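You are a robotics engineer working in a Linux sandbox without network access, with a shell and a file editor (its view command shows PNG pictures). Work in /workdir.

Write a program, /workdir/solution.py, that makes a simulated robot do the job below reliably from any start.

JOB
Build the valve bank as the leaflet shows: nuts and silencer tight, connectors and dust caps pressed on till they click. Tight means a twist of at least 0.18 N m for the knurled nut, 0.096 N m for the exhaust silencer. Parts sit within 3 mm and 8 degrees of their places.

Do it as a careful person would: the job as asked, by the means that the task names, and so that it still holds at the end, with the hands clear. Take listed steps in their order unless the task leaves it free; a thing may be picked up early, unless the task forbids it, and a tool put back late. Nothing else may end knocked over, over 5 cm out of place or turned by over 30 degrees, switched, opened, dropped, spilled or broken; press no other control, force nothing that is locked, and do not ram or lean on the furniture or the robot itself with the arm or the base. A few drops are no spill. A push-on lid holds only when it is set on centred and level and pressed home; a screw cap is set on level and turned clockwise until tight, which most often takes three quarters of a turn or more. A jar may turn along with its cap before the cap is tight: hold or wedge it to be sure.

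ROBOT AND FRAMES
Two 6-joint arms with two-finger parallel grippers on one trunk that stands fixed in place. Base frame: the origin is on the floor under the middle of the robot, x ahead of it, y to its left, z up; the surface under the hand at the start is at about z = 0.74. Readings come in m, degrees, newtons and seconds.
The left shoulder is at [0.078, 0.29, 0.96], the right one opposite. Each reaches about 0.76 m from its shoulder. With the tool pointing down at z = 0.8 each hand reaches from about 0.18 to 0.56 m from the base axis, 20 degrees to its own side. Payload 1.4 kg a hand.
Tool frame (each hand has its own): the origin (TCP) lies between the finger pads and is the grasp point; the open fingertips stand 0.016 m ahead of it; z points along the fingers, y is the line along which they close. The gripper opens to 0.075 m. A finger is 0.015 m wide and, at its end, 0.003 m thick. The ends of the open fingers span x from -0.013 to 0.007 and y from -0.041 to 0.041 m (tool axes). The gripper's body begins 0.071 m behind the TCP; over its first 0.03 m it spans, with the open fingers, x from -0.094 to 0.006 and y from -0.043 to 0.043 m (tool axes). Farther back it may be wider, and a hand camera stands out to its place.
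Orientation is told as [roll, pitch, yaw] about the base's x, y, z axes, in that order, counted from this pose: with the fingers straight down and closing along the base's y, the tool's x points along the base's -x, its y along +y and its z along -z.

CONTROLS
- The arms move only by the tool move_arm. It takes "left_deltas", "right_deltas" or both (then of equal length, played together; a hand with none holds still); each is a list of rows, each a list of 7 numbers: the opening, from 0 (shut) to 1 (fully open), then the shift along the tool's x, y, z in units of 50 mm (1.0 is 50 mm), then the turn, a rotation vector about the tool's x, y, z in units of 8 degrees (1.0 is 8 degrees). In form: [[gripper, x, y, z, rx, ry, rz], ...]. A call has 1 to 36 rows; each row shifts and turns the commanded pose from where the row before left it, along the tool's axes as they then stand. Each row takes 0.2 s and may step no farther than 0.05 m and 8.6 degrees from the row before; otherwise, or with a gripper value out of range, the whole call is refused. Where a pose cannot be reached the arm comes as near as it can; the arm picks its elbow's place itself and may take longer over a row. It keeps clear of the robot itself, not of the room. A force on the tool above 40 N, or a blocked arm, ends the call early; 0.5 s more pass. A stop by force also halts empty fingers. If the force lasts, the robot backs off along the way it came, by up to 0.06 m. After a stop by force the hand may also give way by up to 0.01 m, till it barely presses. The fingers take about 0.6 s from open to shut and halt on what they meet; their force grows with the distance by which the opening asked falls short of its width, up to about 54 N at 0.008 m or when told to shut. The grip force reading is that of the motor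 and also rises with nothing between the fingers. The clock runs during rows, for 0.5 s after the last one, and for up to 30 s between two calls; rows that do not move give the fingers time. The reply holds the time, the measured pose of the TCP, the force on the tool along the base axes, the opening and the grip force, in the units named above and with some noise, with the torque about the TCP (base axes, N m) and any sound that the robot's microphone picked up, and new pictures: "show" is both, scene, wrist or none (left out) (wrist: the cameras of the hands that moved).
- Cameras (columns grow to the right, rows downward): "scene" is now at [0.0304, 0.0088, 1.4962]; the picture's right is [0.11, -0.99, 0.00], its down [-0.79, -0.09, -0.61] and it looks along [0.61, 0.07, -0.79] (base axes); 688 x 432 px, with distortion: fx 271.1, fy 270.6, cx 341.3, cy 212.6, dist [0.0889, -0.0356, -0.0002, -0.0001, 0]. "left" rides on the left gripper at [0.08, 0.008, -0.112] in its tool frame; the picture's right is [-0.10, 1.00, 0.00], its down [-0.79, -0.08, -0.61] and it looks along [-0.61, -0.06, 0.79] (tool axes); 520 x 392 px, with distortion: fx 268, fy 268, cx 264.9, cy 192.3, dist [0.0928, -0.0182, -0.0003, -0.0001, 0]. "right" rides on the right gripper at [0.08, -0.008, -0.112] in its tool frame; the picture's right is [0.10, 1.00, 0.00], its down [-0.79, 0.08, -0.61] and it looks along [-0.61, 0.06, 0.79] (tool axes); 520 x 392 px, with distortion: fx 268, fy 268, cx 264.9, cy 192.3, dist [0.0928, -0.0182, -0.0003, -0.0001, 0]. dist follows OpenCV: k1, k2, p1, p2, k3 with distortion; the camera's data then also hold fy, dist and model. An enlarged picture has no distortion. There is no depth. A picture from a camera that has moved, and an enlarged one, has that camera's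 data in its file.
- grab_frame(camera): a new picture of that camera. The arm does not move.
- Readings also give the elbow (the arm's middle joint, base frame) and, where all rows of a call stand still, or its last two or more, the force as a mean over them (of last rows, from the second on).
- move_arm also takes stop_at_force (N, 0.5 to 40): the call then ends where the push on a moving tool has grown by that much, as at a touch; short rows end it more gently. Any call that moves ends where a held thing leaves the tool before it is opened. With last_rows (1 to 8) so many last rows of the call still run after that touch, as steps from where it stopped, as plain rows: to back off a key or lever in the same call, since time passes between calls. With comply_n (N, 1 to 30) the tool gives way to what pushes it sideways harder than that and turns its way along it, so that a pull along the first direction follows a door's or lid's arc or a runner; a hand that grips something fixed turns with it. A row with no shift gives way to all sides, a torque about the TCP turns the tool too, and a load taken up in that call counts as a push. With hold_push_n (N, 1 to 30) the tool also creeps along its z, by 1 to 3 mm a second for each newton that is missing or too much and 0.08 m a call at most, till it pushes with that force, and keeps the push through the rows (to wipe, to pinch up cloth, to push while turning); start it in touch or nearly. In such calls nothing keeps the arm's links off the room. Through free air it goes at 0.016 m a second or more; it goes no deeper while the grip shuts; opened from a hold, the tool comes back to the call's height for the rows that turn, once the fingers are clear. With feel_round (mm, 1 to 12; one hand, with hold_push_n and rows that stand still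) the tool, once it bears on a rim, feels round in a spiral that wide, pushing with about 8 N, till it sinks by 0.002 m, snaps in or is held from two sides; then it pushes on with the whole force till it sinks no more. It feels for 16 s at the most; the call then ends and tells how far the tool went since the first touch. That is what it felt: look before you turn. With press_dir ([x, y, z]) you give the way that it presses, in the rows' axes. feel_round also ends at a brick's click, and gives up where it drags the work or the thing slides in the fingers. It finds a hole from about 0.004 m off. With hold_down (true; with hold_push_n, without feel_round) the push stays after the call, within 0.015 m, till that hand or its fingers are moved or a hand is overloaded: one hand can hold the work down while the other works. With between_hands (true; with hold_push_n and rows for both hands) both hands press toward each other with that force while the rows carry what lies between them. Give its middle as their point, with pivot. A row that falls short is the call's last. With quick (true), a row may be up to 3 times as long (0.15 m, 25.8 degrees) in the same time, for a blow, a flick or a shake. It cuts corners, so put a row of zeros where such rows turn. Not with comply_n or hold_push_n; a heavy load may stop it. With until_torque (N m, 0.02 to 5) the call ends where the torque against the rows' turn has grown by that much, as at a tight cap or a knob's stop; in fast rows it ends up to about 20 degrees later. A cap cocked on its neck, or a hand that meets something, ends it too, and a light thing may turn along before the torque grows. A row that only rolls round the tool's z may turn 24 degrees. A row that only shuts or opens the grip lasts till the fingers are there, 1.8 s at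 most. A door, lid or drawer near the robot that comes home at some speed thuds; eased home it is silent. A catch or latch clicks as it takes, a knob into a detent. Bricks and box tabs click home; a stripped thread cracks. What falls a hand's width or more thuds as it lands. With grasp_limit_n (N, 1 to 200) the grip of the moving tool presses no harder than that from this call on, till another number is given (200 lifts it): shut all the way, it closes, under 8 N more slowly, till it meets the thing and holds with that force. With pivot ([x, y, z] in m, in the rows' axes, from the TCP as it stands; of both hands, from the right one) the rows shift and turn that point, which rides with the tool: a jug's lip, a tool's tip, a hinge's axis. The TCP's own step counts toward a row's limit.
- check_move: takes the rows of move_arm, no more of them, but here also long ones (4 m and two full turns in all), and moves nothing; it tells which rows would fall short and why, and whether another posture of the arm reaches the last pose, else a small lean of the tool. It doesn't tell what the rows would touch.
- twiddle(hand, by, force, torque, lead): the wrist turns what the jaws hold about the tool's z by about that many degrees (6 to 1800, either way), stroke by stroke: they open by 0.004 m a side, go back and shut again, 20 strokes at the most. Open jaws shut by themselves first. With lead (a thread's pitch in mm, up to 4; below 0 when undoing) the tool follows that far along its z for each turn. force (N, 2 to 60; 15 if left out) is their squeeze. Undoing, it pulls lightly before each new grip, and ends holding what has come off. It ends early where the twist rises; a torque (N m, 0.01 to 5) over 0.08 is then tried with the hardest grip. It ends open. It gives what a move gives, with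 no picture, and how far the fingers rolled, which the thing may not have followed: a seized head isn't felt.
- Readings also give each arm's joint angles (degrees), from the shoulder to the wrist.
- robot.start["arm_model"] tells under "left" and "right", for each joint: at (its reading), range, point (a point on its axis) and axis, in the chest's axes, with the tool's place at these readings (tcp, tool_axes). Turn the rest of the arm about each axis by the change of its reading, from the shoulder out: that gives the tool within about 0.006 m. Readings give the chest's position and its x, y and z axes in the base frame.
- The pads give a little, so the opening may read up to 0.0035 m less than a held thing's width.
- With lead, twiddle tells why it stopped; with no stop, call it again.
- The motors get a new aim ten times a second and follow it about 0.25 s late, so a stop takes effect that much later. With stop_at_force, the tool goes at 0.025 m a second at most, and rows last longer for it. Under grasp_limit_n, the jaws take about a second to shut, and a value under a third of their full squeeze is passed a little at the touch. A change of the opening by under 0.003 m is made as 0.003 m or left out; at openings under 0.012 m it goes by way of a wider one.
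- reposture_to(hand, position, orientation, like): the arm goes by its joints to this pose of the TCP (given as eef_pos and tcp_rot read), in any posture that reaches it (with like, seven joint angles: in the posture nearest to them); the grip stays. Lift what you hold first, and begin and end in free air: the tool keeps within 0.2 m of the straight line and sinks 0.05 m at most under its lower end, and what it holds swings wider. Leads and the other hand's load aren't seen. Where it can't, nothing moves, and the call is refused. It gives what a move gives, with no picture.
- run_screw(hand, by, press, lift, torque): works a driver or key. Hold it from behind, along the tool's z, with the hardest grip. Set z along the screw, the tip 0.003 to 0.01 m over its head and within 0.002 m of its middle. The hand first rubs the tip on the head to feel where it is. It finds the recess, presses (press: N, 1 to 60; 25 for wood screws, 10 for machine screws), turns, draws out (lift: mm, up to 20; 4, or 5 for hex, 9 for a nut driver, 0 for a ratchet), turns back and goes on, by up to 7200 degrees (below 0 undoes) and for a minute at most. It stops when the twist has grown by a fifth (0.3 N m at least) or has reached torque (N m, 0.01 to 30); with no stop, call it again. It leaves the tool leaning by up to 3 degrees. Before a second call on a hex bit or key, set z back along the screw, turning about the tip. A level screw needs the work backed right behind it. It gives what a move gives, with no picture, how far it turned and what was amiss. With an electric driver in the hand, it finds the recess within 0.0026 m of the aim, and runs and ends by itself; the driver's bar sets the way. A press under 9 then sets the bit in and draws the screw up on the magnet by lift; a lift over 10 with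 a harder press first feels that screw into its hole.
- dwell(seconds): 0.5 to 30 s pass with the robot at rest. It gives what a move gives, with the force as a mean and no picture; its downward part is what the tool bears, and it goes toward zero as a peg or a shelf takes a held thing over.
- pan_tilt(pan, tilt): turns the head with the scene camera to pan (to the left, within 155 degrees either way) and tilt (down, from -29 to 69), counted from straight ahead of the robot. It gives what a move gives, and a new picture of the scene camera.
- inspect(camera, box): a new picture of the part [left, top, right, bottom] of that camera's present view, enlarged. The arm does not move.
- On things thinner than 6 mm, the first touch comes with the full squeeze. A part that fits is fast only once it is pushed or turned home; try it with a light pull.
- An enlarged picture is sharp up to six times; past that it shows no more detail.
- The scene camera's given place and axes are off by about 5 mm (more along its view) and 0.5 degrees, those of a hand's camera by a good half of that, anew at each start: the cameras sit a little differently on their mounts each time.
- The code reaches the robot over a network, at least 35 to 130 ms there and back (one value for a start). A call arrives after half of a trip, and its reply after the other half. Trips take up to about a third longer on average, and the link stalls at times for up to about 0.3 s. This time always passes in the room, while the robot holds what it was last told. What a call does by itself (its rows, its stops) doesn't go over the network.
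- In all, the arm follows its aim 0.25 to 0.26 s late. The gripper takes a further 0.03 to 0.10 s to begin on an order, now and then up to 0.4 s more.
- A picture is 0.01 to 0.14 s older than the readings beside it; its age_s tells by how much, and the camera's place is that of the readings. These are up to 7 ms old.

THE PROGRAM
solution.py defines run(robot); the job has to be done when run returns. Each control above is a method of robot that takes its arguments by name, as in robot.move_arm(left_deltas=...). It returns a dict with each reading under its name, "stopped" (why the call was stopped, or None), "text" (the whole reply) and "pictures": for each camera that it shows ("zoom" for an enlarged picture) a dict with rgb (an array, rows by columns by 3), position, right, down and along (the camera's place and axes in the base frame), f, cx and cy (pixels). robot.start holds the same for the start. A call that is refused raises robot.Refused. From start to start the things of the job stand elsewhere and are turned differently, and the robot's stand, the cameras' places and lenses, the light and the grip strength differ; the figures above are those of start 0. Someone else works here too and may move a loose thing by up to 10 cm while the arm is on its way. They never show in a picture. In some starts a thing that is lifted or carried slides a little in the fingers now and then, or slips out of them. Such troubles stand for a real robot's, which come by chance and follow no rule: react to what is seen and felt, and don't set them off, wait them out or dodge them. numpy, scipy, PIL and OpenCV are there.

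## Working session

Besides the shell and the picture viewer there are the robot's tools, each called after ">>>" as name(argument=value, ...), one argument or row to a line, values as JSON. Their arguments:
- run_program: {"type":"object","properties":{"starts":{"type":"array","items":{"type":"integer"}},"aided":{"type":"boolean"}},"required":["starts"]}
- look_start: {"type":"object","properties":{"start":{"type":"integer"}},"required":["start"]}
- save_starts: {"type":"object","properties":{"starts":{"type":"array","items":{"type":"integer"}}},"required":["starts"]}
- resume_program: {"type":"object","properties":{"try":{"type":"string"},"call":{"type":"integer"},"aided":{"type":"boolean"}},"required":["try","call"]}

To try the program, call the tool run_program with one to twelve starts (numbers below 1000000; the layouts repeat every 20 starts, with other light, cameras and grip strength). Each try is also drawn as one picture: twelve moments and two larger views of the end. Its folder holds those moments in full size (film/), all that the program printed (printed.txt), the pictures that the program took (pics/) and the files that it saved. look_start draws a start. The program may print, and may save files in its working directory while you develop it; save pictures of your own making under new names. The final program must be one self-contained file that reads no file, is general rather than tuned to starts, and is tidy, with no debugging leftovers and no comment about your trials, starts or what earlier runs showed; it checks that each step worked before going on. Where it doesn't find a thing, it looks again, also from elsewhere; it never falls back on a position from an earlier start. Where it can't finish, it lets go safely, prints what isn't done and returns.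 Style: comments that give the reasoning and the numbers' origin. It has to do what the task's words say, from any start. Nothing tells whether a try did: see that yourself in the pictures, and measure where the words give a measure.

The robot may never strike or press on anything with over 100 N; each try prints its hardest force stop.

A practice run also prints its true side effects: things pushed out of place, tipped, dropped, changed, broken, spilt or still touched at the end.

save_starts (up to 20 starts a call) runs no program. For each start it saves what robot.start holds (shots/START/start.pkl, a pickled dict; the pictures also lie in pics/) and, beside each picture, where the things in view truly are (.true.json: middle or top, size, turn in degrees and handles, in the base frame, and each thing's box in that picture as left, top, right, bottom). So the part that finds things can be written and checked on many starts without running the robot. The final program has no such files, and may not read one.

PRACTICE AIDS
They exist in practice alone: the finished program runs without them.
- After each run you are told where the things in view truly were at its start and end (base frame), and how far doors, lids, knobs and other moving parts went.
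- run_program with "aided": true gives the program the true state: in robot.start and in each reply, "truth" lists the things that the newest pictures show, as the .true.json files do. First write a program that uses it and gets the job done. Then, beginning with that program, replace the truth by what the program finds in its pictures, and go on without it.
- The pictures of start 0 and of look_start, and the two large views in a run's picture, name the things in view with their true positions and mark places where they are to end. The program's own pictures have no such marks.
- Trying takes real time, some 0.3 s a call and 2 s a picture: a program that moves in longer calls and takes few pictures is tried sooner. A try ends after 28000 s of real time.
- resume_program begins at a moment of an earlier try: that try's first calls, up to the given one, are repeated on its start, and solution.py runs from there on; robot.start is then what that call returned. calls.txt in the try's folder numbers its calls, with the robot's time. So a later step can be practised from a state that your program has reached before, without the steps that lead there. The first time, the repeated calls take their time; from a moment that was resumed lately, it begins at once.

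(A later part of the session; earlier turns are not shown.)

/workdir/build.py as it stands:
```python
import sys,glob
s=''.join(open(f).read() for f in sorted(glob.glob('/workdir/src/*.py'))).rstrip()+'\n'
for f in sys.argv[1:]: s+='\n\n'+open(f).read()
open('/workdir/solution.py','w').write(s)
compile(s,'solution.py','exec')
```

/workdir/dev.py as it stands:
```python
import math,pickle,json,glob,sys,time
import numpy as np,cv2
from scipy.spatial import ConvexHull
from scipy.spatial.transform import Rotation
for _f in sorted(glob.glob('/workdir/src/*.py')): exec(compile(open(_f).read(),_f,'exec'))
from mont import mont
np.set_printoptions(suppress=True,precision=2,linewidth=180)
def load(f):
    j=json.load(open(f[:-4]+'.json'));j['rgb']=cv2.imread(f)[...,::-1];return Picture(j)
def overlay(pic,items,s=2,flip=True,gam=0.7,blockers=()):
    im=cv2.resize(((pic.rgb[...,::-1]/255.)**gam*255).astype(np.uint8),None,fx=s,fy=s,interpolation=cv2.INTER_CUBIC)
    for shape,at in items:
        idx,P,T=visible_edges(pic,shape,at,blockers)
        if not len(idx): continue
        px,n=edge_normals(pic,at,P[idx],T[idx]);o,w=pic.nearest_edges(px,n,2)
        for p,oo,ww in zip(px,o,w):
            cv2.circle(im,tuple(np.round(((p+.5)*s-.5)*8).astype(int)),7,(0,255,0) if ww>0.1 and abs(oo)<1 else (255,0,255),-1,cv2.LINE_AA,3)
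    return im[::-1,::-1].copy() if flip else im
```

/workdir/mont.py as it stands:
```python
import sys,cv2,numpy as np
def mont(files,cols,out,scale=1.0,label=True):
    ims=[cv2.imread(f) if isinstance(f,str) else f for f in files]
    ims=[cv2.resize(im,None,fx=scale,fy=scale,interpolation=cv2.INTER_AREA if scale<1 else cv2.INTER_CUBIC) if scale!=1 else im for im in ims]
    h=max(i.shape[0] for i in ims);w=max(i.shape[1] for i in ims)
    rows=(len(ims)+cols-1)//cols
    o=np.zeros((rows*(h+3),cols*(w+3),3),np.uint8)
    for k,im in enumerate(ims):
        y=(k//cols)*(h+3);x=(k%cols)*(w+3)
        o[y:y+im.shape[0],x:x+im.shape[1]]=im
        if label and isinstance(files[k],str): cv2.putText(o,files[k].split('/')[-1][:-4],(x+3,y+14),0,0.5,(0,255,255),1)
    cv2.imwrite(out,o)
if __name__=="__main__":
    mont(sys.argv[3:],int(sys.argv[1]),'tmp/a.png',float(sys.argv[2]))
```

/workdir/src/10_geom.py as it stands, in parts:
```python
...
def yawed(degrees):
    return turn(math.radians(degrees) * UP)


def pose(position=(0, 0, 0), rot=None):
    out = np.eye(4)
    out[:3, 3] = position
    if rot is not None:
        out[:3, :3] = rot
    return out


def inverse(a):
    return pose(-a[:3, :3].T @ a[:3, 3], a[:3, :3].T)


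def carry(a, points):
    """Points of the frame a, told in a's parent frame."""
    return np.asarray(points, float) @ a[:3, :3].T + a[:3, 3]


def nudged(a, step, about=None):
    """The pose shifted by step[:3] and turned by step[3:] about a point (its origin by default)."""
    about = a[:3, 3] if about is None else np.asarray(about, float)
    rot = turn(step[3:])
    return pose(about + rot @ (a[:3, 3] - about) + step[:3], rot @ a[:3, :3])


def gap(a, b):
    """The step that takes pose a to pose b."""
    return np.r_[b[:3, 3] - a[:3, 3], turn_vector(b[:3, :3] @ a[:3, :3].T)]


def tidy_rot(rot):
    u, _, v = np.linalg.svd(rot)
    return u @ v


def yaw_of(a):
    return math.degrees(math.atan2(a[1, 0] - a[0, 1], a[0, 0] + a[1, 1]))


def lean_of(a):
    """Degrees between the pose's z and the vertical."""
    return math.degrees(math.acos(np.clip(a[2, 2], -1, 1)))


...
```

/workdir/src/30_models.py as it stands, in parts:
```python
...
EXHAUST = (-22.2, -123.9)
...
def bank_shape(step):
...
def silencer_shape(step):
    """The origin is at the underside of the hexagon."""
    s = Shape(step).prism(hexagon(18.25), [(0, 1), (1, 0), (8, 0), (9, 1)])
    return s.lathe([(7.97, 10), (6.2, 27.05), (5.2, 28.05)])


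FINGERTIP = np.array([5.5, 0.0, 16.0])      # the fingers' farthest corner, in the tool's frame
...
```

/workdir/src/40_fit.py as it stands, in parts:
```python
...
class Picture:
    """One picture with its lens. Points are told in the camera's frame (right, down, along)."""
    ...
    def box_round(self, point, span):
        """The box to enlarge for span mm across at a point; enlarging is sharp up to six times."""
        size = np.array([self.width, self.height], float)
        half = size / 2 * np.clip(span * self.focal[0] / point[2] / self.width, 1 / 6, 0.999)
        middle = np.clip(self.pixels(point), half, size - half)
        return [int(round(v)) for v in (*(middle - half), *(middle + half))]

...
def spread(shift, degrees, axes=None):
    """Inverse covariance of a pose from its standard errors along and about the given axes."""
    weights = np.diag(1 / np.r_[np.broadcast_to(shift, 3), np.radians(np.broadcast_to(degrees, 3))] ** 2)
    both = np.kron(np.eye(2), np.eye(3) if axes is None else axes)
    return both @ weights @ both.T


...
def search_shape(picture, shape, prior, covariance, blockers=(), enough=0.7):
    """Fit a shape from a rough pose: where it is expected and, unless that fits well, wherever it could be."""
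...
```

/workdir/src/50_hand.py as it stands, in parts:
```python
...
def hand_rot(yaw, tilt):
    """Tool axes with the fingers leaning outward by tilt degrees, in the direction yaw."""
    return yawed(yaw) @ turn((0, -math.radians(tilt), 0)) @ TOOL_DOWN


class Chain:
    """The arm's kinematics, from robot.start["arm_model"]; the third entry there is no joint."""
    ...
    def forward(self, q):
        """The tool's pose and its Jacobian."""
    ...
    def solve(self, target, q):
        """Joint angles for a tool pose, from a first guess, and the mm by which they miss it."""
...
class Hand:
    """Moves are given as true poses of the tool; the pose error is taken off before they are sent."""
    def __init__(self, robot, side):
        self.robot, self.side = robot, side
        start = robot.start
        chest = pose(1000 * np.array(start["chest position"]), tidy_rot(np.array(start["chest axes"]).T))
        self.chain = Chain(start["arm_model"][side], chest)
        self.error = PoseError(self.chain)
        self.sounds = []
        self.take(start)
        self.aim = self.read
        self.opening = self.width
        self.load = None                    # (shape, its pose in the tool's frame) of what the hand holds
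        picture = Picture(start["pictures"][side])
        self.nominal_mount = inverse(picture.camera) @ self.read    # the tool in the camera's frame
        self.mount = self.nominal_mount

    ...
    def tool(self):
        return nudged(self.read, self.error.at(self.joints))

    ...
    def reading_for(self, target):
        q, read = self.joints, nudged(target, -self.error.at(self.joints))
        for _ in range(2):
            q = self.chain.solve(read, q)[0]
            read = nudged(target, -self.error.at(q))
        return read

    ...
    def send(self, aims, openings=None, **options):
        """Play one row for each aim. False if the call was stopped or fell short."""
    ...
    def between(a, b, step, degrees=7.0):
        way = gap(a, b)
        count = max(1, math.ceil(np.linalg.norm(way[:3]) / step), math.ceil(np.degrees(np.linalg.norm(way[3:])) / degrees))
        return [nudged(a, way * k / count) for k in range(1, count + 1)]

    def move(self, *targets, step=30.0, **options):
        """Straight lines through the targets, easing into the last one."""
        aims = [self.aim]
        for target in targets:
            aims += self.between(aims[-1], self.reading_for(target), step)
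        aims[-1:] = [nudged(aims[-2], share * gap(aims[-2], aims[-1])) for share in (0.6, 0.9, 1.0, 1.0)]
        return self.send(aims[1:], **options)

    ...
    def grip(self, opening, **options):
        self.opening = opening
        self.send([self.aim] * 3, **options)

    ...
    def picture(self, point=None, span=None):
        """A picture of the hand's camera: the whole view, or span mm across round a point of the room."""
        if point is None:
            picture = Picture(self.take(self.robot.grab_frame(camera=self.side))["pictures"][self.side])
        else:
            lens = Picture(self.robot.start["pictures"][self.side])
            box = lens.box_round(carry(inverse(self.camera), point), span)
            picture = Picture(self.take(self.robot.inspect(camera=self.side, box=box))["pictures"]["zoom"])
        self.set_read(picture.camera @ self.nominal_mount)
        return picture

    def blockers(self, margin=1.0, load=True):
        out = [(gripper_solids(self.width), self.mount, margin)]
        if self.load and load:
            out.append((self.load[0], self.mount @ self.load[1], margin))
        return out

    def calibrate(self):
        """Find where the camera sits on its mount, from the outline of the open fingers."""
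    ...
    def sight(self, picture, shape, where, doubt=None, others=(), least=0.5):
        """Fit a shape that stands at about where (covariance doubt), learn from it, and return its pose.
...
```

View /workdir/tmp/a.png

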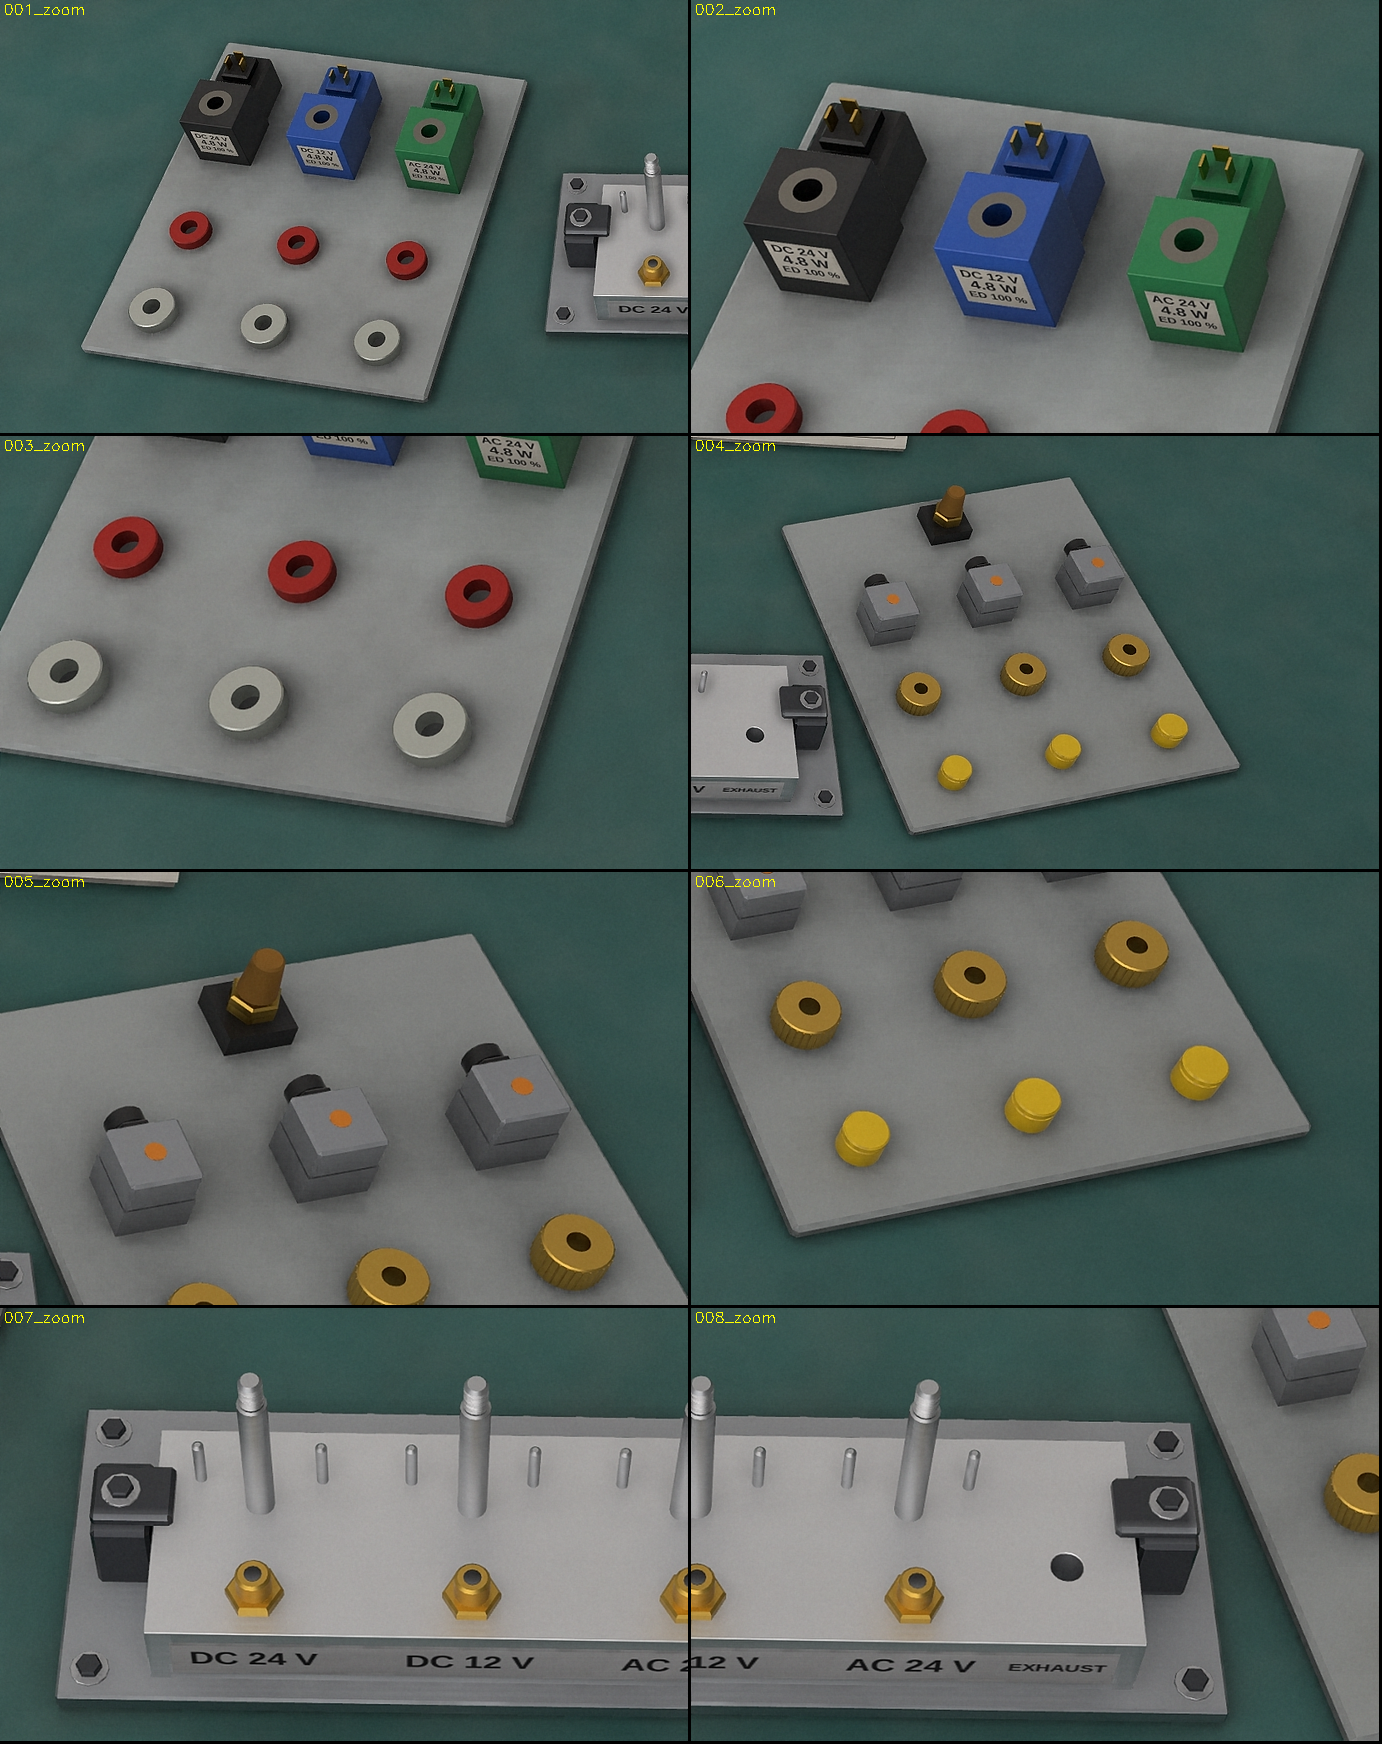

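```bash
cd /workdir; python3 - <<'E'
import re
s=open('src/50_hand.py').read()
s=s.replace('''        picture = Picture(start["pictures"][side])
        self.nominal_mount = inverse(picture.camera) @ self.read    # the tool in the camera's frame
''','''        self.lens = Picture(start["pictures"][side])
        self.nominal_mount = inverse(self.lens.camera) @ self.read  # the tool in the camera's frame
''')
s=s.replace('''            lens = Picture(self.robot.start["pictures"][self.side])
            box = lens.box_round(''','''            box = self.lens.box_round(''')
open('src/50_hand.py','w').write(s)
E
cat > dbg.py <<'E'
# ---- development logging
import pickle as _pk, time as _time, copy as _copy
np.set_printoptions(suppress=True,precision=2,linewidth=200)
_LOG=open('log.txt','w')
def log(*a):
    print(*a,file=_LOG,flush=True)
def g6(v): return np.round(np.asarray(v)*[1,1,1,57.3,57.3,57.3],2)
def extra(r):
    keep=[l for l in r['text'].split('\n') if not any(l.startswith(k) for k in('clock','left_','right_','chest','head pan')) and 'allow a turn' not in l]
    return ' | '.join(keep)
class Tap:
    def __init__(s,robot,n=0):
        s.r=robot;s.n=n;s.start=robot.start;s.Refused=robot.Refused;s.pics=0;s.rec=open('calls.pkl','wb')
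    def __getattr__(s,name):
        f=getattr(s.r,name)
        def call(**k):
            s.n+=1;r=f(**k)
            if r.get('pictures'): s.pics+=1
            _pk.dump((s.n,name,k,{a:b for a,b in r.items() if a!='pictures'}),s.rec);s.rec.flush()
            if name not in('inspect','grab_frame','pan_tilt'):
                e=extra(r)
                if e.strip(' |'): log('   [%d]'%s.n,e[:300])
            return r
        return call
_AIMS=open('aims.pkl','wb')
_send=Hand.send
def _logged(self,aims,*a,**k):
    ok=_send(self,aims,*a,**k)
    _pk.dump((self.robot.n,self.side,aims[-1],self.read,self.joints,self.force,self.torque,self.width,self.tool),_AIMS);_AIMS.flush()
    return ok
Hand.send=_logged
def checkpoint(name,robot,objs):
    class P(_pk.Pickler):
        def persistent_id(s,o):
            if o is robot: return 'robot'
            if isinstance(o,type) and globals().get(o.__name__) is o: return 'cls:'+o.__name__
            if callable(o) and hasattr(o,'__name__') and globals().get(o.__name__) is o: return 'cls:'+o.__name__
    P(open('ck_%s.pkl'%name,'wb')).dump((robot.n,objs));log('CHECKPOINT',name,robot.n)
def restore(run,name,robot):
    class U(_pk.Unpickler):
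        def persistent_load(s,i): return robot if i=='robot' else globals()[i[4:]]
    import glob
    robot.n,objs=U(open(glob.glob('/workdir/runs/%s*/ck_%s.pkl'%(run,name))[0],'rb')).load()
    return objs
E
cat > exp2.py <<'E'
def see(h,B,others=(),zoom=None):
    t0=h.tool;r=h.sight(h.picture(*zoom) if zoom else h.picture(),B[0],B[1],others=others);log(' see p%d'%h.robot.pics,r is not None,round(h.last_fit.share,2),h.last_fit.count,g6(gap(t0,h.tool)))
def tip_at(p,yaw,tilt):
    R=hand_rot(yaw,tilt);return pose(np.asarray(p,float)-R@FINGERTIP,R)
def up(T,z): return nudged(T,np.r_[0,0,z,0,0,0])
def settle(h,T,level=0.6,height=1.0,point=FINGERTIP):
    n=0
    while not h.settle(T,level,height,0,point) and n<12: h.settle(T,level,height,1,point);n+=1
    log('  settle',n,carry(T,point)-carry(h.tool,point))
def find(h,shape,where,mid,span,d=4):
    pic=h.picture(carry(where,mid),span)
    r=h.sight(pic,shape,where,np.linalg.inv(spread((d,d,0.5),(0.1,0.1,5))));log(' part p%d'%h.robot.pics,round(h.last_fit.share,2),h.last_fit.count,None if r is None else g6(gap(where,r)))
    return r if r is not None else where
def in_hand(h,shape,guess,mid,span):
    pic=h.picture(carry(h.tool@guess,mid),span)
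    f=search_shape(pic,shape,h.mount@guess,np.linalg.inv(spread(2,3)),h.blockers(load=False))
    got=inverse(h.mount)@f.at
    log(' inhand p%d'%h.robot.pics,round(f.share,2),f.count,g6(gap(h.tool@guess,h.tool@got)),'tool frame',got[:3,3],'sd',np.sqrt(np.diag(f.covariance))*[1,1,1,57,57,57])
    h.load=(shape,got);return got
def pick(h,shape,where,hold,tilt,width,height,force,span=60):
    mid=(0,0,height/2);h.opening=width+16
    G=lambda w: tip_at(carry(w,hold),yaw_of(w),tilt)
    h.move(up(G(where),height+50),up(G(where),height+12))
    where=find(h,shape,where,mid,span+30)
    h.move(up(G(where),4),step=15);where=find(h,shape,where,mid,span,1.5)
    h.move(G(where));settle(h,G(where),1.0,0.7)
    guess=inverse(h.tool)@where
    h.grip(0,grasp_limit_n=force);log(' width',h.width,h.reply[h.side+'_grip_force'],h.force)
    h.move(up(h.tool,15),up(h.tool,45),step=10);log(' width',h.width,h.force)
    return in_hand(h,shape,guess,mid,span)
def status(h,seat,tag=''):
    p=inverse(seat)@h.tool@h.load[1] if h.load else inverse(seat)@h.tool
    log('  ',tag,'[%d]'%h.robot.n,p[:3,3],'lean %.1f yaw %.1f'%(lean_of(p),yaw_of(p)),'aim-read',g6(gap(h.read,h.aim)),'F',h.force,h.torque,'w %.1f'%h.width)
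    return p
def run(robot):
    robot=Tap(robot)
    R=Hand(robot,'right');L=Hand(robot,'left');log('mount',R.calibrate(),L.calibrate())
    W=pose([487,-10,774]);B=(bank_shape(2.0),W)
    for p,y,t in (([-90,-100,110],10,15),([-40,-40,100],50,25),([-20,0,100],0,30)):
        R.move(tip_at(carry(W,p),y,t));see(R,B)
    R.move(tip_at([450,-330,900],0,20))
    for p,y,t in (([-90,70,110],-10,15),([-40,40,100],-50,25),([-20,0,100],0,30)):
        L.move(tip_at(carry(W,p),y,t));see(L,B)
    L.move(tip_at([420,300,900],0,20))
    checkpoint('a',robot,(R,L,B))
    h=R;sh=silencer_shape(0.6)
    g=pick(h,sh,pose([657,-289,758],yawed(13+90-60-60+30)),(-1.5,0,1.5),30,18.25,28,30)
    seat=W@pose([*EXHAUST,0],yawed(20))
    T=lambda z: up(seat,z)@inverse(h.load[1])
    h.move(up(h.tool,60),T(90),T(30));see(h,B);h.move(T(16));see(h,B);in_hand(h,sh,h.load[1],(0,0,8),60)
    see(h,B,zoom=(carry(seat,(0,0,10)),90))
    checkpoint('b',robot,(R,L,B))
E
python3 build.py dbg.py exp2.py
```

```text
(no output)
```

>>> run_program(
  starts=[2],
)

```text
start 2: the program ran to its end; ended at 46 s after 34 calls; force stops 0; side effects: bank silencer is still touched; picture: runs/009_start2/film.png
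truly, at the start (base frame, m): steel spacer middle [0.442, 0.372, 0.752], turned -98.0 degrees; seal ring middle [0.502, 0.364, 0.752], turned -98.0 degrees; solenoid coil middle [0.593, 0.351, 0.77], turned -98.0 degrees; steel spacer middle [0.432, 0.301, 0.752], turned -98.0 degrees; seal ring middle [0.492, 0.292, 0.752], turned -98.0 degrees; solenoid coil middle [0.583, 0.28, 0.77], turned -98.0 degrees; steel spacer middle [0.422, 0.23, 0.752], turned -98.0 degrees; seal ring middle [0.482, 0.221, 0.752], turned -98.0 degrees; solenoid coil middle [0.573, 0.208, 0.77], turned -98.0 degrees; knurled nut middle [0.52, -0.246, 0.754], turned -77.0 degrees; valve connector middle [0.585, -0.231, 0.763], turned -77.0 degrees; dust cap middle [0.462, -0.26, 0.755], turned -77.0 degrees; knurled nut middle [0.537, -0.316, 0.754], turned -77.0 degrees; valve connector middle [0.602, -0.301, 0.763], turned -77.0 degrees; dust cap middle [0.479, -0.33, 0.755], turned -77.0 degrees; knurled nut middle [0.553, -0.386, 0.754], turned -77.0 degrees
truly, at the end (base frame, m): steel spacer middle [0.442, 0.372, 0.752], turned -98.0 degrees; seal ring middle [0.502, 0.364, 0.752], turned -98.0 degrees; solenoid coil middle [0.593, 0.351, 0.77], turned -98.0 degrees; steel spacer middle [0.432, 0.301, 0.752], turned -98.0 degrees; seal ring middle [0.492, 0.292, 0.752], turned -98.0 degrees; solenoid coil middle [0.583, 0.28, 0.77], turned -98.0 degrees; steel spacer middle [0.422, 0.23, 0.752], turned -98.0 degrees; seal ring middle [0.482, 0.221, 0.752], turned -98.0 degrees; solenoid coil middle [0.573, 0.208, 0.77], turned -98.0 degrees; knurled nut middle [0.52, -0.246, 0.754], turned -77.0 degrees; valve connector middle [0.585, -0.231, 0.763], turned -77.0 degrees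; dust cap middle [0.462, -0.26, 0.755], turned -77.0 degrees; knurled nut middle [0.537, -0.316, 0.754], turned -77.0 degrees; valve connector middle [0.602, -0.301, 0.763], turned -77.0 degrees; dust cap middle [0.479, -0.33, 0.755], turned -77.0 degrees; knurled nut middle [0.553, -0.386, 0.754], turned -77.0 degrees
```

```bash
cd /workdir; cat runs/009*/log.txt; ls runs/009*/pics/*.png | tail -12; python3 - <<'E'
import glob,cv2
from mont import mont
f=sorted(glob.glob('runs/009*/pics/*.png'))[-7:]
mont([cv2.imread(x)[::-1,::-1] for x in f if 1][:3]+[cv2.imread(x)[::-1,::-1] for x in f[4:]],3,'tmp/a.png',0.9)
E
```

```text
mount 0.9841628959276018 0.9366515837104072
 see p5 True 0.8 1036 [-7.49 -3.91 -6.49 -0.48  1.87  1.82]
 see p6 True 0.79 1099 [-0.42 -1.54  0.55 -0.32  0.02  0.06]
 see p7 True 0.8 758 [-0.52  1.    0.67  0.17 -0.27  0.08]
 see p8 True 0.77 1177 [-8.93 -9.13  0.33 -0.   -4.3  -3.17]
 see p9 True 0.77 1208 [-0.23  4.2  -1.09  0.01 -0.66  0.11]
 see p10 True 0.75 890 [-2.96  0.82 -2.86  0.15  0.21 -0.13]
CHECKPOINT a 18
 part p11 0.94 440 [ 3.23  3.63 -0.23 -0.05 -0.02  0.59]
 part p12 0.97 432 [-0.29  0.2  -0.11 -0.02  0.   -0.19]
  settle 2 [-0.3  -0.16  0.53]
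 width 19.7 27.1 [-0.7 -0.5 -0.7]
 width 19.7 [-1.6 -1.  -1. ]
 inhand p13 0.98 396 [-1.51 -0.01 -1.71  0.09  0.57 -0.08] tool frame [ 7.09  0.25 18.2 ] sd [0.05 0.05 0.18 0.28 0.39 0.13]
   [29] right hand out of reach, approached as far as the arm can: row 2 (row 2: the arm is stretched; short by 0.005 m and 0.0 degrees)
 see p14 False 0.0 0 [-1.45 -0.34 -2.44 -0.1   0.52 -0.07]
 see p15 True 0.84 907 [ 1.14  0.99  0.05  0.12 -0.08  0.1 ]
 inhand p16 0.97 396 [ 0.05 -0.01  0.04  0.06 -0.2  -0.03] tool frame [ 7.04  0.23 18.19] sd [0.05 0.05 0.18 0.26 0.36 0.13]
 see p17 True 0.92 121 [-0.03 -0.32 -0.31  0.02 -0.07  0.01]
CHECKPOINT b 34
runs/009_start2/pics/009_right.png
runs/009_start2/pics/011_right.png
runs/009_start2/pics/015_left.png
runs/009_start2/pics/018_left.png
runs/009_start2/pics/020_left.png
runs/009_start2/pics/024_zoom.png
runs/009_start2/pics/027_zoom.png
runs/009_start2/pics/034_zoom.png
runs/009_start2/pics/036_right.png
runs/009_start2/pics/039_right.png
runs/009_start2/pics/040_zoom.png
runs/009_start2/pics/041_zoom.png
```

View /workdir/tmp/a.png

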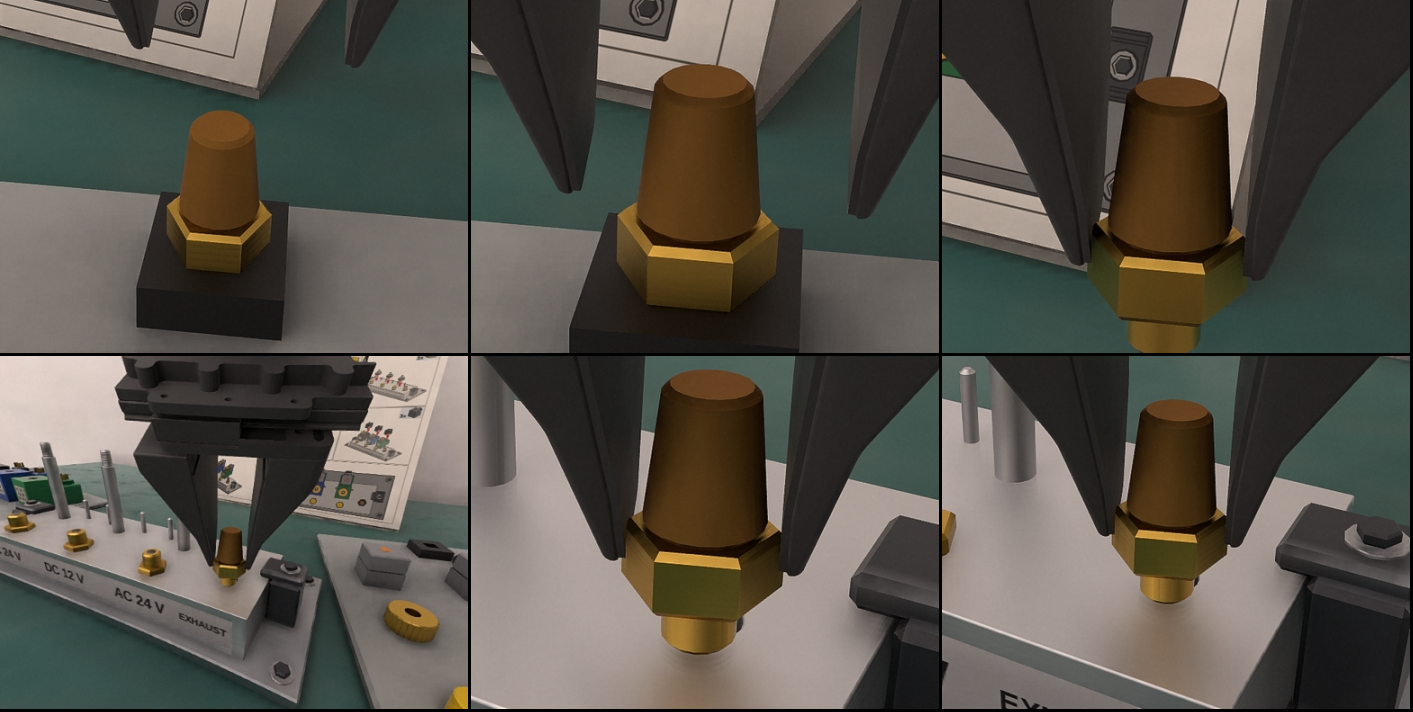

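```bash
cd /workdir; python3 - <<'E'
s=open('exp2.py').read()
i=s.index('def run(robot)')
open('explib.py','w').write(s[:i])
E
cat > exp3.py <<'E'
def run(robot):
    robot=Tap(robot);R,L,B=restore('009','b',robot);h=R;W=B[1];sh=h.load[0]
    seat=W@pose([*EXHAUST,0],yawed(20))
    T=lambda z,y=0: up(seat,z)@pose(rot=yawed(y))@inverse(h.load[1])
    stub=carry(h.load[1],(0,0,-8))
    h.move(T(12));settle(h,T(12),0.6,1.5,stub);see(h,B);status(h,seat);settle(h,T(12),0.6,1.5,stub);status(h,seat)
    a0=h.aim
    for dz in (2,4,6,8,10,12,15,18):
        h.send([up(a0,-dz)]*2);status(h,seat,dz)
    in_hand(h,sh,h.load[1],(0,0,8),60);see(h,B);p=status(h,seat)
    checkpoint('c',robot,(R,L,B))
    z=p[2,3]
    off=gap(h.reading_for(T(z)),h.aim)
    for y in range(-10,-61,-10):
        a=nudged(h.reading_for(T(z,y)),off)
        h.send(h.between(h.aim,a,5,3)+[a]);status(h,seat,y)
    in_hand(h,sh,h.load[1],(0,0,8),60);see(h,B);p=status(h,seat)
    checkpoint('d',robot,(R,L,B))
E
python3 build.py dbg.py explib.py exp3.py
cat > lastpics.py <<'E'
import sys,glob,cv2
from mont import mont
d=glob.glob('/workdir/runs/%s*'%sys.argv[1])[0]
f=[x for x in sorted(glob.glob(d+'/pics/*.png')) if '/000_' not in x]
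ims=[]
for k in sys.argv[4:]:
    k=int(k);x=f[k-1 if k>0 else k];im=cv2.imread(x)
    if im.shape[1]==520: im=im[::-1,::-1].copy()
    cv2.putText(im,'p%d %s'%(k,x.split('/')[-1][:-4]),(3,14),0,0.5,(0,255,255),1);ims.append(im)
mont(ims,int(sys.argv[2]),'/workdir/tmp/a.png',float(sys.argv[3]))
E
```

```text
(no output)
```

>>> resume_program(
  try="009_start2",
  call=34,
)

```text
start 2: the program ran to its end; ended at 69 s after 23 calls; force stops 0; side effects: bank silencer is still touched; picture: runs/010_start2/film.png
truly, at the start (base frame, m): steel spacer middle [0.442, 0.372, 0.752], turned -98.0 degrees; seal ring middle [0.502, 0.364, 0.752], turned -98.0 degrees; solenoid coil middle [0.593, 0.351, 0.77], turned -98.0 degrees; steel spacer middle [0.432, 0.301, 0.752], turned -98.0 degrees; seal ring middle [0.492, 0.292, 0.752], turned -98.0 degrees; solenoid coil middle [0.583, 0.28, 0.77], turned -98.0 degrees; steel spacer middle [0.422, 0.23, 0.752], turned -98.0 degrees; seal ring middle [0.482, 0.221, 0.752], turned -98.0 degrees; solenoid coil middle [0.573, 0.208, 0.77], turned -98.0 degrees; knurled nut middle [0.52, -0.246, 0.754], turned -77.0 degrees; valve connector middle [0.585, -0.231, 0.763], turned -77.0 degrees; dust cap middle [0.462, -0.26, 0.755], turned -77.0 degrees; knurled nut middle [0.537, -0.316, 0.754], turned -77.0 degrees; valve connector middle [0.602, -0.301, 0.763], turned -77.0 degrees; dust cap middle [0.479, -0.33, 0.755], turned -77.0 degrees; knurled nut middle [0.553, -0.386, 0.754], turned -77.0 degrees
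truly, at the end (base frame, m): steel spacer middle [0.442, 0.372, 0.752], turned -98.0 degrees; seal ring middle [0.502, 0.364, 0.752], turned -98.0 degrees; solenoid coil middle [0.593, 0.351, 0.77], turned -98.0 degrees; steel spacer middle [0.432, 0.301, 0.752], turned -98.0 degrees; seal ring middle [0.492, 0.292, 0.752], turned -98.0 degrees; solenoid coil middle [0.583, 0.28, 0.77], turned -98.0 degrees; steel spacer middle [0.422, 0.23, 0.752], turned -98.0 degrees; seal ring middle [0.482, 0.221, 0.752], turned -98.0 degrees; solenoid coil middle [0.573, 0.208, 0.77], turned -98.0 degrees; knurled nut middle [0.52, -0.246, 0.754], turned -77.0 degrees; valve connector middle [0.585, -0.231, 0.763], turned -77.0 degrees; dust cap middle [0.462, -0.26, 0.755], turned -77.0 degrees; knurled nut middle [0.537, -0.316, 0.754], turned -77.0 degrees; valve connector middle [0.602, -0.301, 0.763], turned -77.0 degrees; dust cap middle [0.479, -0.33, 0.755], turned -77.0 degrees; knurled nut middle [0.553, -0.386, 0.754], turned -77.0 degrees
```

```bash
cd /workdir; cat runs/010*/log.txt; head -3 runs/010*/calls.txt; python3 lastpics.py 010 2 0.9 -4 -2
```

```text
  settle 3 [ 0.2   0.12 -0.07]
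 see p1 True 0.83 878 [ 0.56  0.03  0.94 -0.   -0.04 -0.13]
    [39] [ 0.32 -0.22 13.02] lean 0.0 yaw -0.2 aim-read [ 8.92  1.3   2.84  0.02 -2.05 -0.01] F [-0.1 -0.3 -0.8] [ 0.05  0.   -0.01] w 19.7
  settle 0 [-0.38  0.1  -1.02]
    [39] [ 0.32 -0.22 13.02] lean 0.0 yaw -0.2 aim-read [ 8.92  1.3   2.84  0.02 -2.05 -0.01] F [-0.1 -0.3 -0.8] [ 0.05  0.   -0.01] w 19.7
   2 [40] [ 0.57  0.24 12.32] lean 0.2 yaw -0.0 aim-read [ 8.72  1.15  1.54 -0.11 -1.99 -0.13] F [-0.2 -0.6  1.2] [ 0.    0.03 -0.02] w 19.7
   4 [41] [ 1.38  0.29 10.93] lean 0.3 yaw -0.0 aim-read [ 7.92  1.05  0.94 -0.14 -1.89 -0.13] F [ 0.6 -0.3  0.3] [ 0.04  0.01 -0.02] w 19.7
   6 [42] [2.23 0.32 9.05] lean 0.4 yaw -0.0 aim-read [ 7.12  0.85  0.84 -0.17 -1.8  -0.13] F [-0.3  0.2  2.1] [-0.03  0.08 -0.04] w 19.7
   8 [43] [2.66 0.3  7.68] lean 0.4 yaw -0.0 aim-read [ 6.82  0.45  0.24 -0.17 -1.8  -0.13] F [-0.4 -0.3  0.7] [0.02 0.05 0.01] w 19.7
   10 [44] [3.15 0.22 7.36] lean 0.5 yaw -0.1 aim-read [ 6.52  0.05 -1.46 -0.23 -1.61 -0.13] F [-1.  -1.6  2.1] [ 0.01  0.09 -0.01] w 19.7
   12 [45] [4.13 0.26 7.04] lean 0.8 yaw -0.0 aim-read [ 5.52  0.15 -3.16 -0.32 -1.32 -0.13] F [-0.5  0.5  2.8] [0.01 0.1  0.03] w 19.7
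   15 [46] [6.15 0.18 7.02] lean 1.2 yaw -0.1 aim-read [ 3.92 -0.95 -6.16 -0.45 -0.94 -0.14] F [ 0.  -0.2  3.1] [-0.03  0.17  0.01] w 19.7
   18 [47] [7.37 0.18 6.8 ] lean 1.5 yaw -0.1 aim-read [ 2.82 -1.25 -8.96 -0.54 -0.66 -0.14] F [-0.2 -0.3  5.6] [-0.05  0.13  0.02] w 19.7
 inhand p2 0.97 395 [-0.12 -0.07  0.03 -0.25  0.43 -0.14] tool frame [ 7.14  0.21 18.09] sd [0.05 0.05 0.17 0.27 0.35 0.13]
 see p3 True 0.84 826 [ 0.27  0.14  0.81  0.04 -0.04  0.02]
    [49] [7.57 0.17 8.04] lean 1.1 yaw -0.3 aim-read [ 2.83 -1.31 -9.37 -0.51 -0.63 -0.05] F [-0.2 -0.3  5.6] [-0.05  0.13  0.02] w 19.7
CHECKPOINT c 49
   -10 [50] [8.67 0.06 7.62] lean 1.6 yaw -9.8 aim-read [ 1.5  -0.59 -8.98 -0.44 -0.11 -0.34] F [-2.  -1.6  4. ] [-0.03  0.1   0.06] w 19.7
   -20 [51] [ 9.66 -0.15  7.29] lean 1.8 yaw -19.7 aim-read [ 0.57 -0.68 -8.67 -0.57  0.11 -0.45] F [-6.4 -3.1  4.5] [-0.03 -0.04  0.02] w 19.7
   -30 [52] [10.34 -0.42  7.21] lean 1.9 yaw -29.7 aim-read [-0.1  -0.77 -8.61 -0.34  0.23 -0.51] F [-1.5 -1.8  3.3] [ 0.02 -0.02  0.09] w 19.7
   -40 [53] [10.72 -0.55  7.12] lean 2.1 yaw -40.1 aim-read [-0.47 -0.87 -8.56 -0.26  0.39 -0.07] F [-2.  -2.   2.8] [0.02 0.03 0.02] w 19.7
   -50 [54] [10.77 -0.77  7.1 ] lean 2.1 yaw -50.0 aim-read [-0.6  -0.56 -8.59 -0.51  0.41 -0.22] F [-2.7 -2.6  3.1] [0.03 0.01 0.04] w 19.7
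   -60 [55] [10.89 -1.23  7.35] lean 2.1 yaw -59.9 aim-read [-0.87 -0.26 -8.86 -0.19  0.4  -0.25] F [-2.7 -2.1  3.3] [0.01 0.02 0.06] w 19.7
 inhand p4 0.97 395 [-0.07  0.05  0.04  0.1   0.12  0.05] tool frame [ 7.18  0.2  18.01] sd [0.05 0.05 0.18 0.28 0.36 0.13]
 see p5 True 0.94 431 [ 0.85 -0.4   0.37  0.12 -0.42  0.02]
    [57] [10.91 -1.93  8.16] lean 2.2 yaw -59.9 aim-read [-0.49  0.56 -9.22 -0.1   0.21 -0.14] F [-2.7 -2.1  3.3] [0.01 0.02 0.06] w 19.7
CHECKPOINT d 57
1 0.1 s grab_frame
2 0.2 s inspect
3 0.4 s grab_frame
```

View /workdir/tmp/a.png

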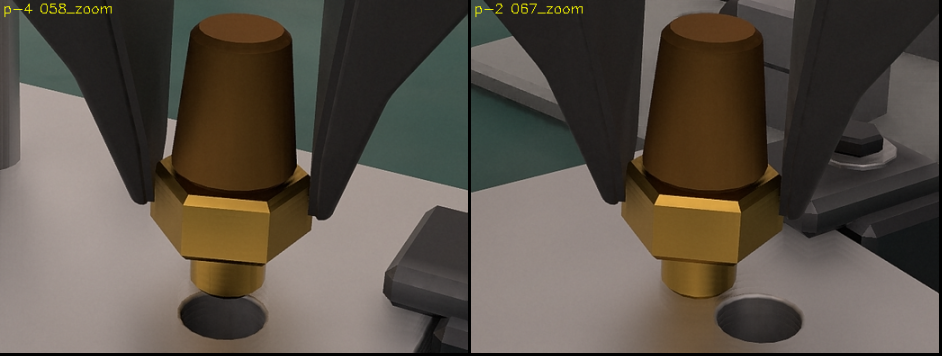

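```bash
cd /workdir; cat > ja.py <<'E'
from dev import *
st=pickle.load(open('shots/2/start.pkl','rb'))
chest = pose(1000 * np.array(st["chest position"]), tidy_rot(np.array(st["chest axes"]).T))
CH={s:Chain(st['arm_model'][s],chest) for s in('left','right')}
def stream(f):
    f=open(glob.glob(f)[0],'rb');o=[]
    while 1:
        try:o.append(pickle.load(f))
        except EOFError:return o
def show(run,lo=0,hi=1e9):
    calls={c[0]:c for c in stream('runs/%s*/calls.pkl'%run)}
    for n,side,aim,read,q,F,T,w,tool in stream('runs/%s*/aims.pkl'%run):
        if not lo<=n<=hi: continue
        qc=CH[side].solve(aim,q)[0];J=CH[side].forward(q)[1]
        tau=J.T@np.r_[F/1000,T]
        print(n,side[0],'q',np.degrees(q),'c-q',np.degrees(qc-q),'tau',tau,'cart',np.round(gap(read,aim)[:3],1))
if __name__=='__main__':
    for r in sys.argv[1:]: show(r)
E
python3 ja.py 009 010
```

```text
5 r q [29.28 23.01 93.79 49.19 94.52 18.29] c-q [ 0.25  0.18  0.09 -0.45  0.41  0.48] tau [-0.37  0.42  0.85  0.53  0.16 -0.13] cart [ 0.8  1.4 -1.4]
7 r q [ 31.67  30.14  85.45  38.58  83.4  -14.94] c-q [ 0.22  0.42 -0.19 -0.1  -0.09 -0.06] tau [-0.   -0.14  0.31  0.38  0.02  0.05] cart [-0.3  2.2 -2.1]
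9 r q [ 39.16  37.18  75.29  40.63 108.76  36.47] c-q [ 0.21  0.61 -0.71  0.61  0.43  0.5 ] tau [-0.44  0.42  1.18  0.91  0.14 -0.11] cart [-0.2  1.  -1.7]
11 r q [-4.47 17.71 96.86 43.23 89.29 -2.49] c-q [ 0.01  0.36 -0.53  0.54  0.05  0.17] tau [-0.06  0.39  0.74  0.44  0.05 -0.  ] cart [ 0.2  0.  -0.1]
12 l q [35.24 29.04 84.94 52.51 96.15 24.41] c-q [ 0.3   0.15  0.04 -0.31  0.23  0.24] tau [-0.06  0.14  0.85  0.77 -0.01 -0.09] cart [-0.1 -1.9 -1.1]
14 l q [ 31.11  36.48  77.25  45.78  81.29 -13.21] c-q [-0.17  0.33 -0.32 -0.02 -0.38 -0.47] tau [-0.11 -0.14  0.37  0.46  0.03  0.04] cart [ 1.5 -0.2 -0.9]
16 l q [ 38.16  45.64  62.42  51.65 106.31  37.86] c-q [ 0.19  0.06  0.27 -0.15  0.19  0.17] tau [-0.5   1.18  2.12  1.61  0.11 -0.16] cart [-1.2 -0.7 -1.7]
18 l q [-0.98 17.04 99.02 47.71 88.33  3.2 ] c-q [-0.19 -0.18 -0.08  0.59 -0.29 -0.5 ] tau [ 0.4  -0.09 -0.31 -0.26 -0.17  0.09] cart [-2.   0.7  1.2]
19 r q [ 0.26 66.09 40.6  42.21 84.7  -9.2 ] c-q [ 0.06 -0.6   1.33 -1.04 -0.28 -0.17] tau [-0.04 -0.61 -0.75 -0.59  0.02 -0.02] cart [-0.1  1.4 -0.1]
21 r q [ 0.61 69.38 42.48 36.66 84.5  -9.54] c-q [ 0.09 -0.06  1.13 -0.91 -0.07 -0.09] tau [-0.11  0.3   0.65  0.65  0.01  0.06] cart [-1.5  1.1 -4.7]
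23 r q [ 0.63 69.56 43.03 35.81 84.59 -9.51] c-q [ 0.12 -0.17  1.44 -0.98 -0.    0.07] tau [-0.18 -0.12  0.17  0.29  0.06  0.02] cart [-2.4  1.3 -5.2]
24 r q [ 0.73 69.69 45.3  34.35 84.5  -9.52] c-q [ 0.11 -0.39  0.13 -0.19  0.09  0.13] tau [ 0.07  0.41  0.95  0.89 -0.05  0.05] cart [1.4 1.  3.5]
25 r q [ 0.76 69.44 44.53 34.66 84.54 -9.51] c-q [ 0.09 -0.34  0.3  -0.15  0.11  0.18] tau [-0.43 -1.23 -2.   -1.71  0.12 -0.08] cart [0.2 0.8 1.9]
26 r q [ 0.83 69.62 43.87 34.92 84.59 -9.51] c-q [ 0.03 -0.52  0.97 -0.41  0.06  0.18] tau [-0.3   0.54  0.43  0.22  0.08 -0.  ] cart [-1.3  0.2  0.3]
27 r q [ 0.81 68.2  38.01 43.12 84.64 -9.45] c-q [ 0.   -0.92  0.16 -0.16 -0.06 -0.07] tau [-0.55  0.79  0.7   0.43  0.16 -0.06] cart [2.2 0.2 8.6]
29 r q [ 0.76 71.18 18.09 58.44 84.54 -9.5 ] c-q [ 22.26 -44.    91.24 -47.61   7.82  13.53] tau [-0.05  0.19  0.9   1.46  0.01  0.01] cart [-194.   154.2  -49.5]
31 r q [ 22.71  29.27 110.44  10.02  91.67   4.23] c-q [ 0.31 -0.33 -0.03 -2.03  0.68 -0.2 ] tau [ 0.03 -0.12 -1.89 -1.27  0.02  0.04] cart [8.3 3.7 5.7]
35 r q [ 23.07  29.29 110.86   9.41  91.92   4.27] c-q [ 0.03  0.09 -0.25 -1.7   0.63 -0.14] tau [-0.22  0.09  0.1   0.04  0.07 -0.06] cart [8.2 1.6 3.2]
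36 r q [ 23.1   29.35 110.71   8.62  92.29   4.25] c-q [ 0.03  0.12 -0.28 -2.13  0.69 -0.23] tau [-0.25  0.1   0.47  0.32  0.08  0.01] cart [9.9 2.1 4. ]
37 r q [ 23.03  29.31 110.75   7.5   92.19   4.23] c-q [ 0.1   0.21 -0.4  -1.67  0.96 -0.29] tau [-0.51  0.19  0.27  0.16  0.17 -0.02] cart [8.8 1.3 3.4]
38 r q [ 23.08  29.33 110.67   7.69  92.56   4.2 ] c-q [ 0.05  0.24 -0.42 -1.72  0.84 -0.34] tau [-0.12  0.35  0.29  0.1   0.    0.02] cart [9.  1.4 3.3]
40 r q [ 23.1   29.37 110.71   7.52  92.57   4.2 ] c-q [ 0.04  0.45 -0.32 -1.94  0.82 -0.34] tau [-0.23 -0.42 -0.17  0.01  0.08 -0.  ] cart [8.7 1.2 1.5]
41 r q [ 23.07  29.64 110.71   7.15  92.57   4.17] c-q [ 0.07  0.45 -0.18 -1.97  0.83 -0.31] tau [-0.25 -0.2  -0.26 -0.13  0.06  0.02] cart [7.9 1.1 0.9]
42 r q [ 23.05  29.98 110.72   6.69  92.57   4.16] c-q [ 0.08  0.37 -0.07 -1.9   0.83 -0.3 ] tau [ 0.09 -0.78 -0.46 -0.06 -0.02  0.04] cart [7.1 0.9 0.8]
43 r q [ 23.09  30.24 110.69   6.46  92.59   4.19] c-q [ 0.04  0.37  0.1  -2.07  0.81 -0.33] tau [-0.05 -0.19  0.02  0.08 -0.01  0.  ] cart [6.8 0.5 0.2]
44 r q [ 23.13  30.26 110.83   6.1   92.62   4.21] c-q [ 0.    0.62  0.08 -2.1   0.77 -0.36] tau [-0.5  -0.58  0.05  0.23  0.16 -0.02] cart [ 6.5  0.1 -1.5]
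45 r q [ 23.07  30.31 110.97   5.61  92.61   4.15] c-q [ 0.06  0.84  0.06 -2.    0.78 -0.29] tau [ 0.32 -1.07 -0.64 -0.12 -0.15  0.03] cart [ 5.5  0.2 -3.2]
46 r q [ 23.14  30.46 110.91   5.12  92.68   4.19] c-q [-0.01  1.1   0.3  -2.1   0.72 -0.33] tau [-0.07 -1.15 -0.72 -0.11  0.   -0.  ] cart [ 3.9 -0.9 -6.2]
47 r q [ 23.13  30.55 110.97   4.68  92.7    4.17] c-q [ 0.    1.43  0.41 -2.24  0.7  -0.31] tau [-0.07 -2.23 -1.41 -0.34  0.04 -0.03] cart [ 2.8 -1.2 -9. ]
50 r q [ 24.47  30.77 110.66   5.01  98.54  13.49] c-q [ 0.06  1.48  0.08 -1.47  0.6   0.09] tau [-0.26 -1.25 -0.15  0.27  0.13 -0.11] cart [ 1.5 -0.6 -9. ]
51 r q [ 25.6   31.5  109.28   7.07 103.92  23.25] c-q [ 0.13  1.42 -0.04 -0.97  0.7   0.25] tau [-0.16 -0.9   1.33  1.15  0.21 -0.17] cart [ 0.6 -0.7 -8.7]
52 r q [ 26.75  32.7  106.79  10.98 109.22  33.33] c-q [ 0.05  1.3   0.06 -0.86  0.44  0.42] tau [-0.4  -1.13 -0.18  0.18  0.23 -0.15] cart [-0.1 -0.8 -8.6]
53 r q [ 27.76  34.31 103.45  16.41 114.04  44.42] c-q [-0.05  1.18  0.16 -0.88  0.05 -0.01] tau [-0.47 -0.79  0.22  0.42  0.25 -0.12] cart [-0.5 -0.9 -8.6]
54 r q [ 28.35  36.14  99.65  22.7  117.39  55.3 ] c-q [ 0.09  1.3  -0.09 -0.51  0.34  0.22] tau [-0.58 -0.8   0.45  0.63  0.31 -0.17] cart [-0.6 -0.6 -8.6]
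55 r q [ 28.92  38.67  94.65  30.59 120.41  66.7 ] c-q [ 0.03  1.19  0.11 -0.69  0.05  0.32] tau [-0.35 -0.91  0.33  0.64  0.26 -0.19] cart [-0.9 -0.3 -8.9]
```

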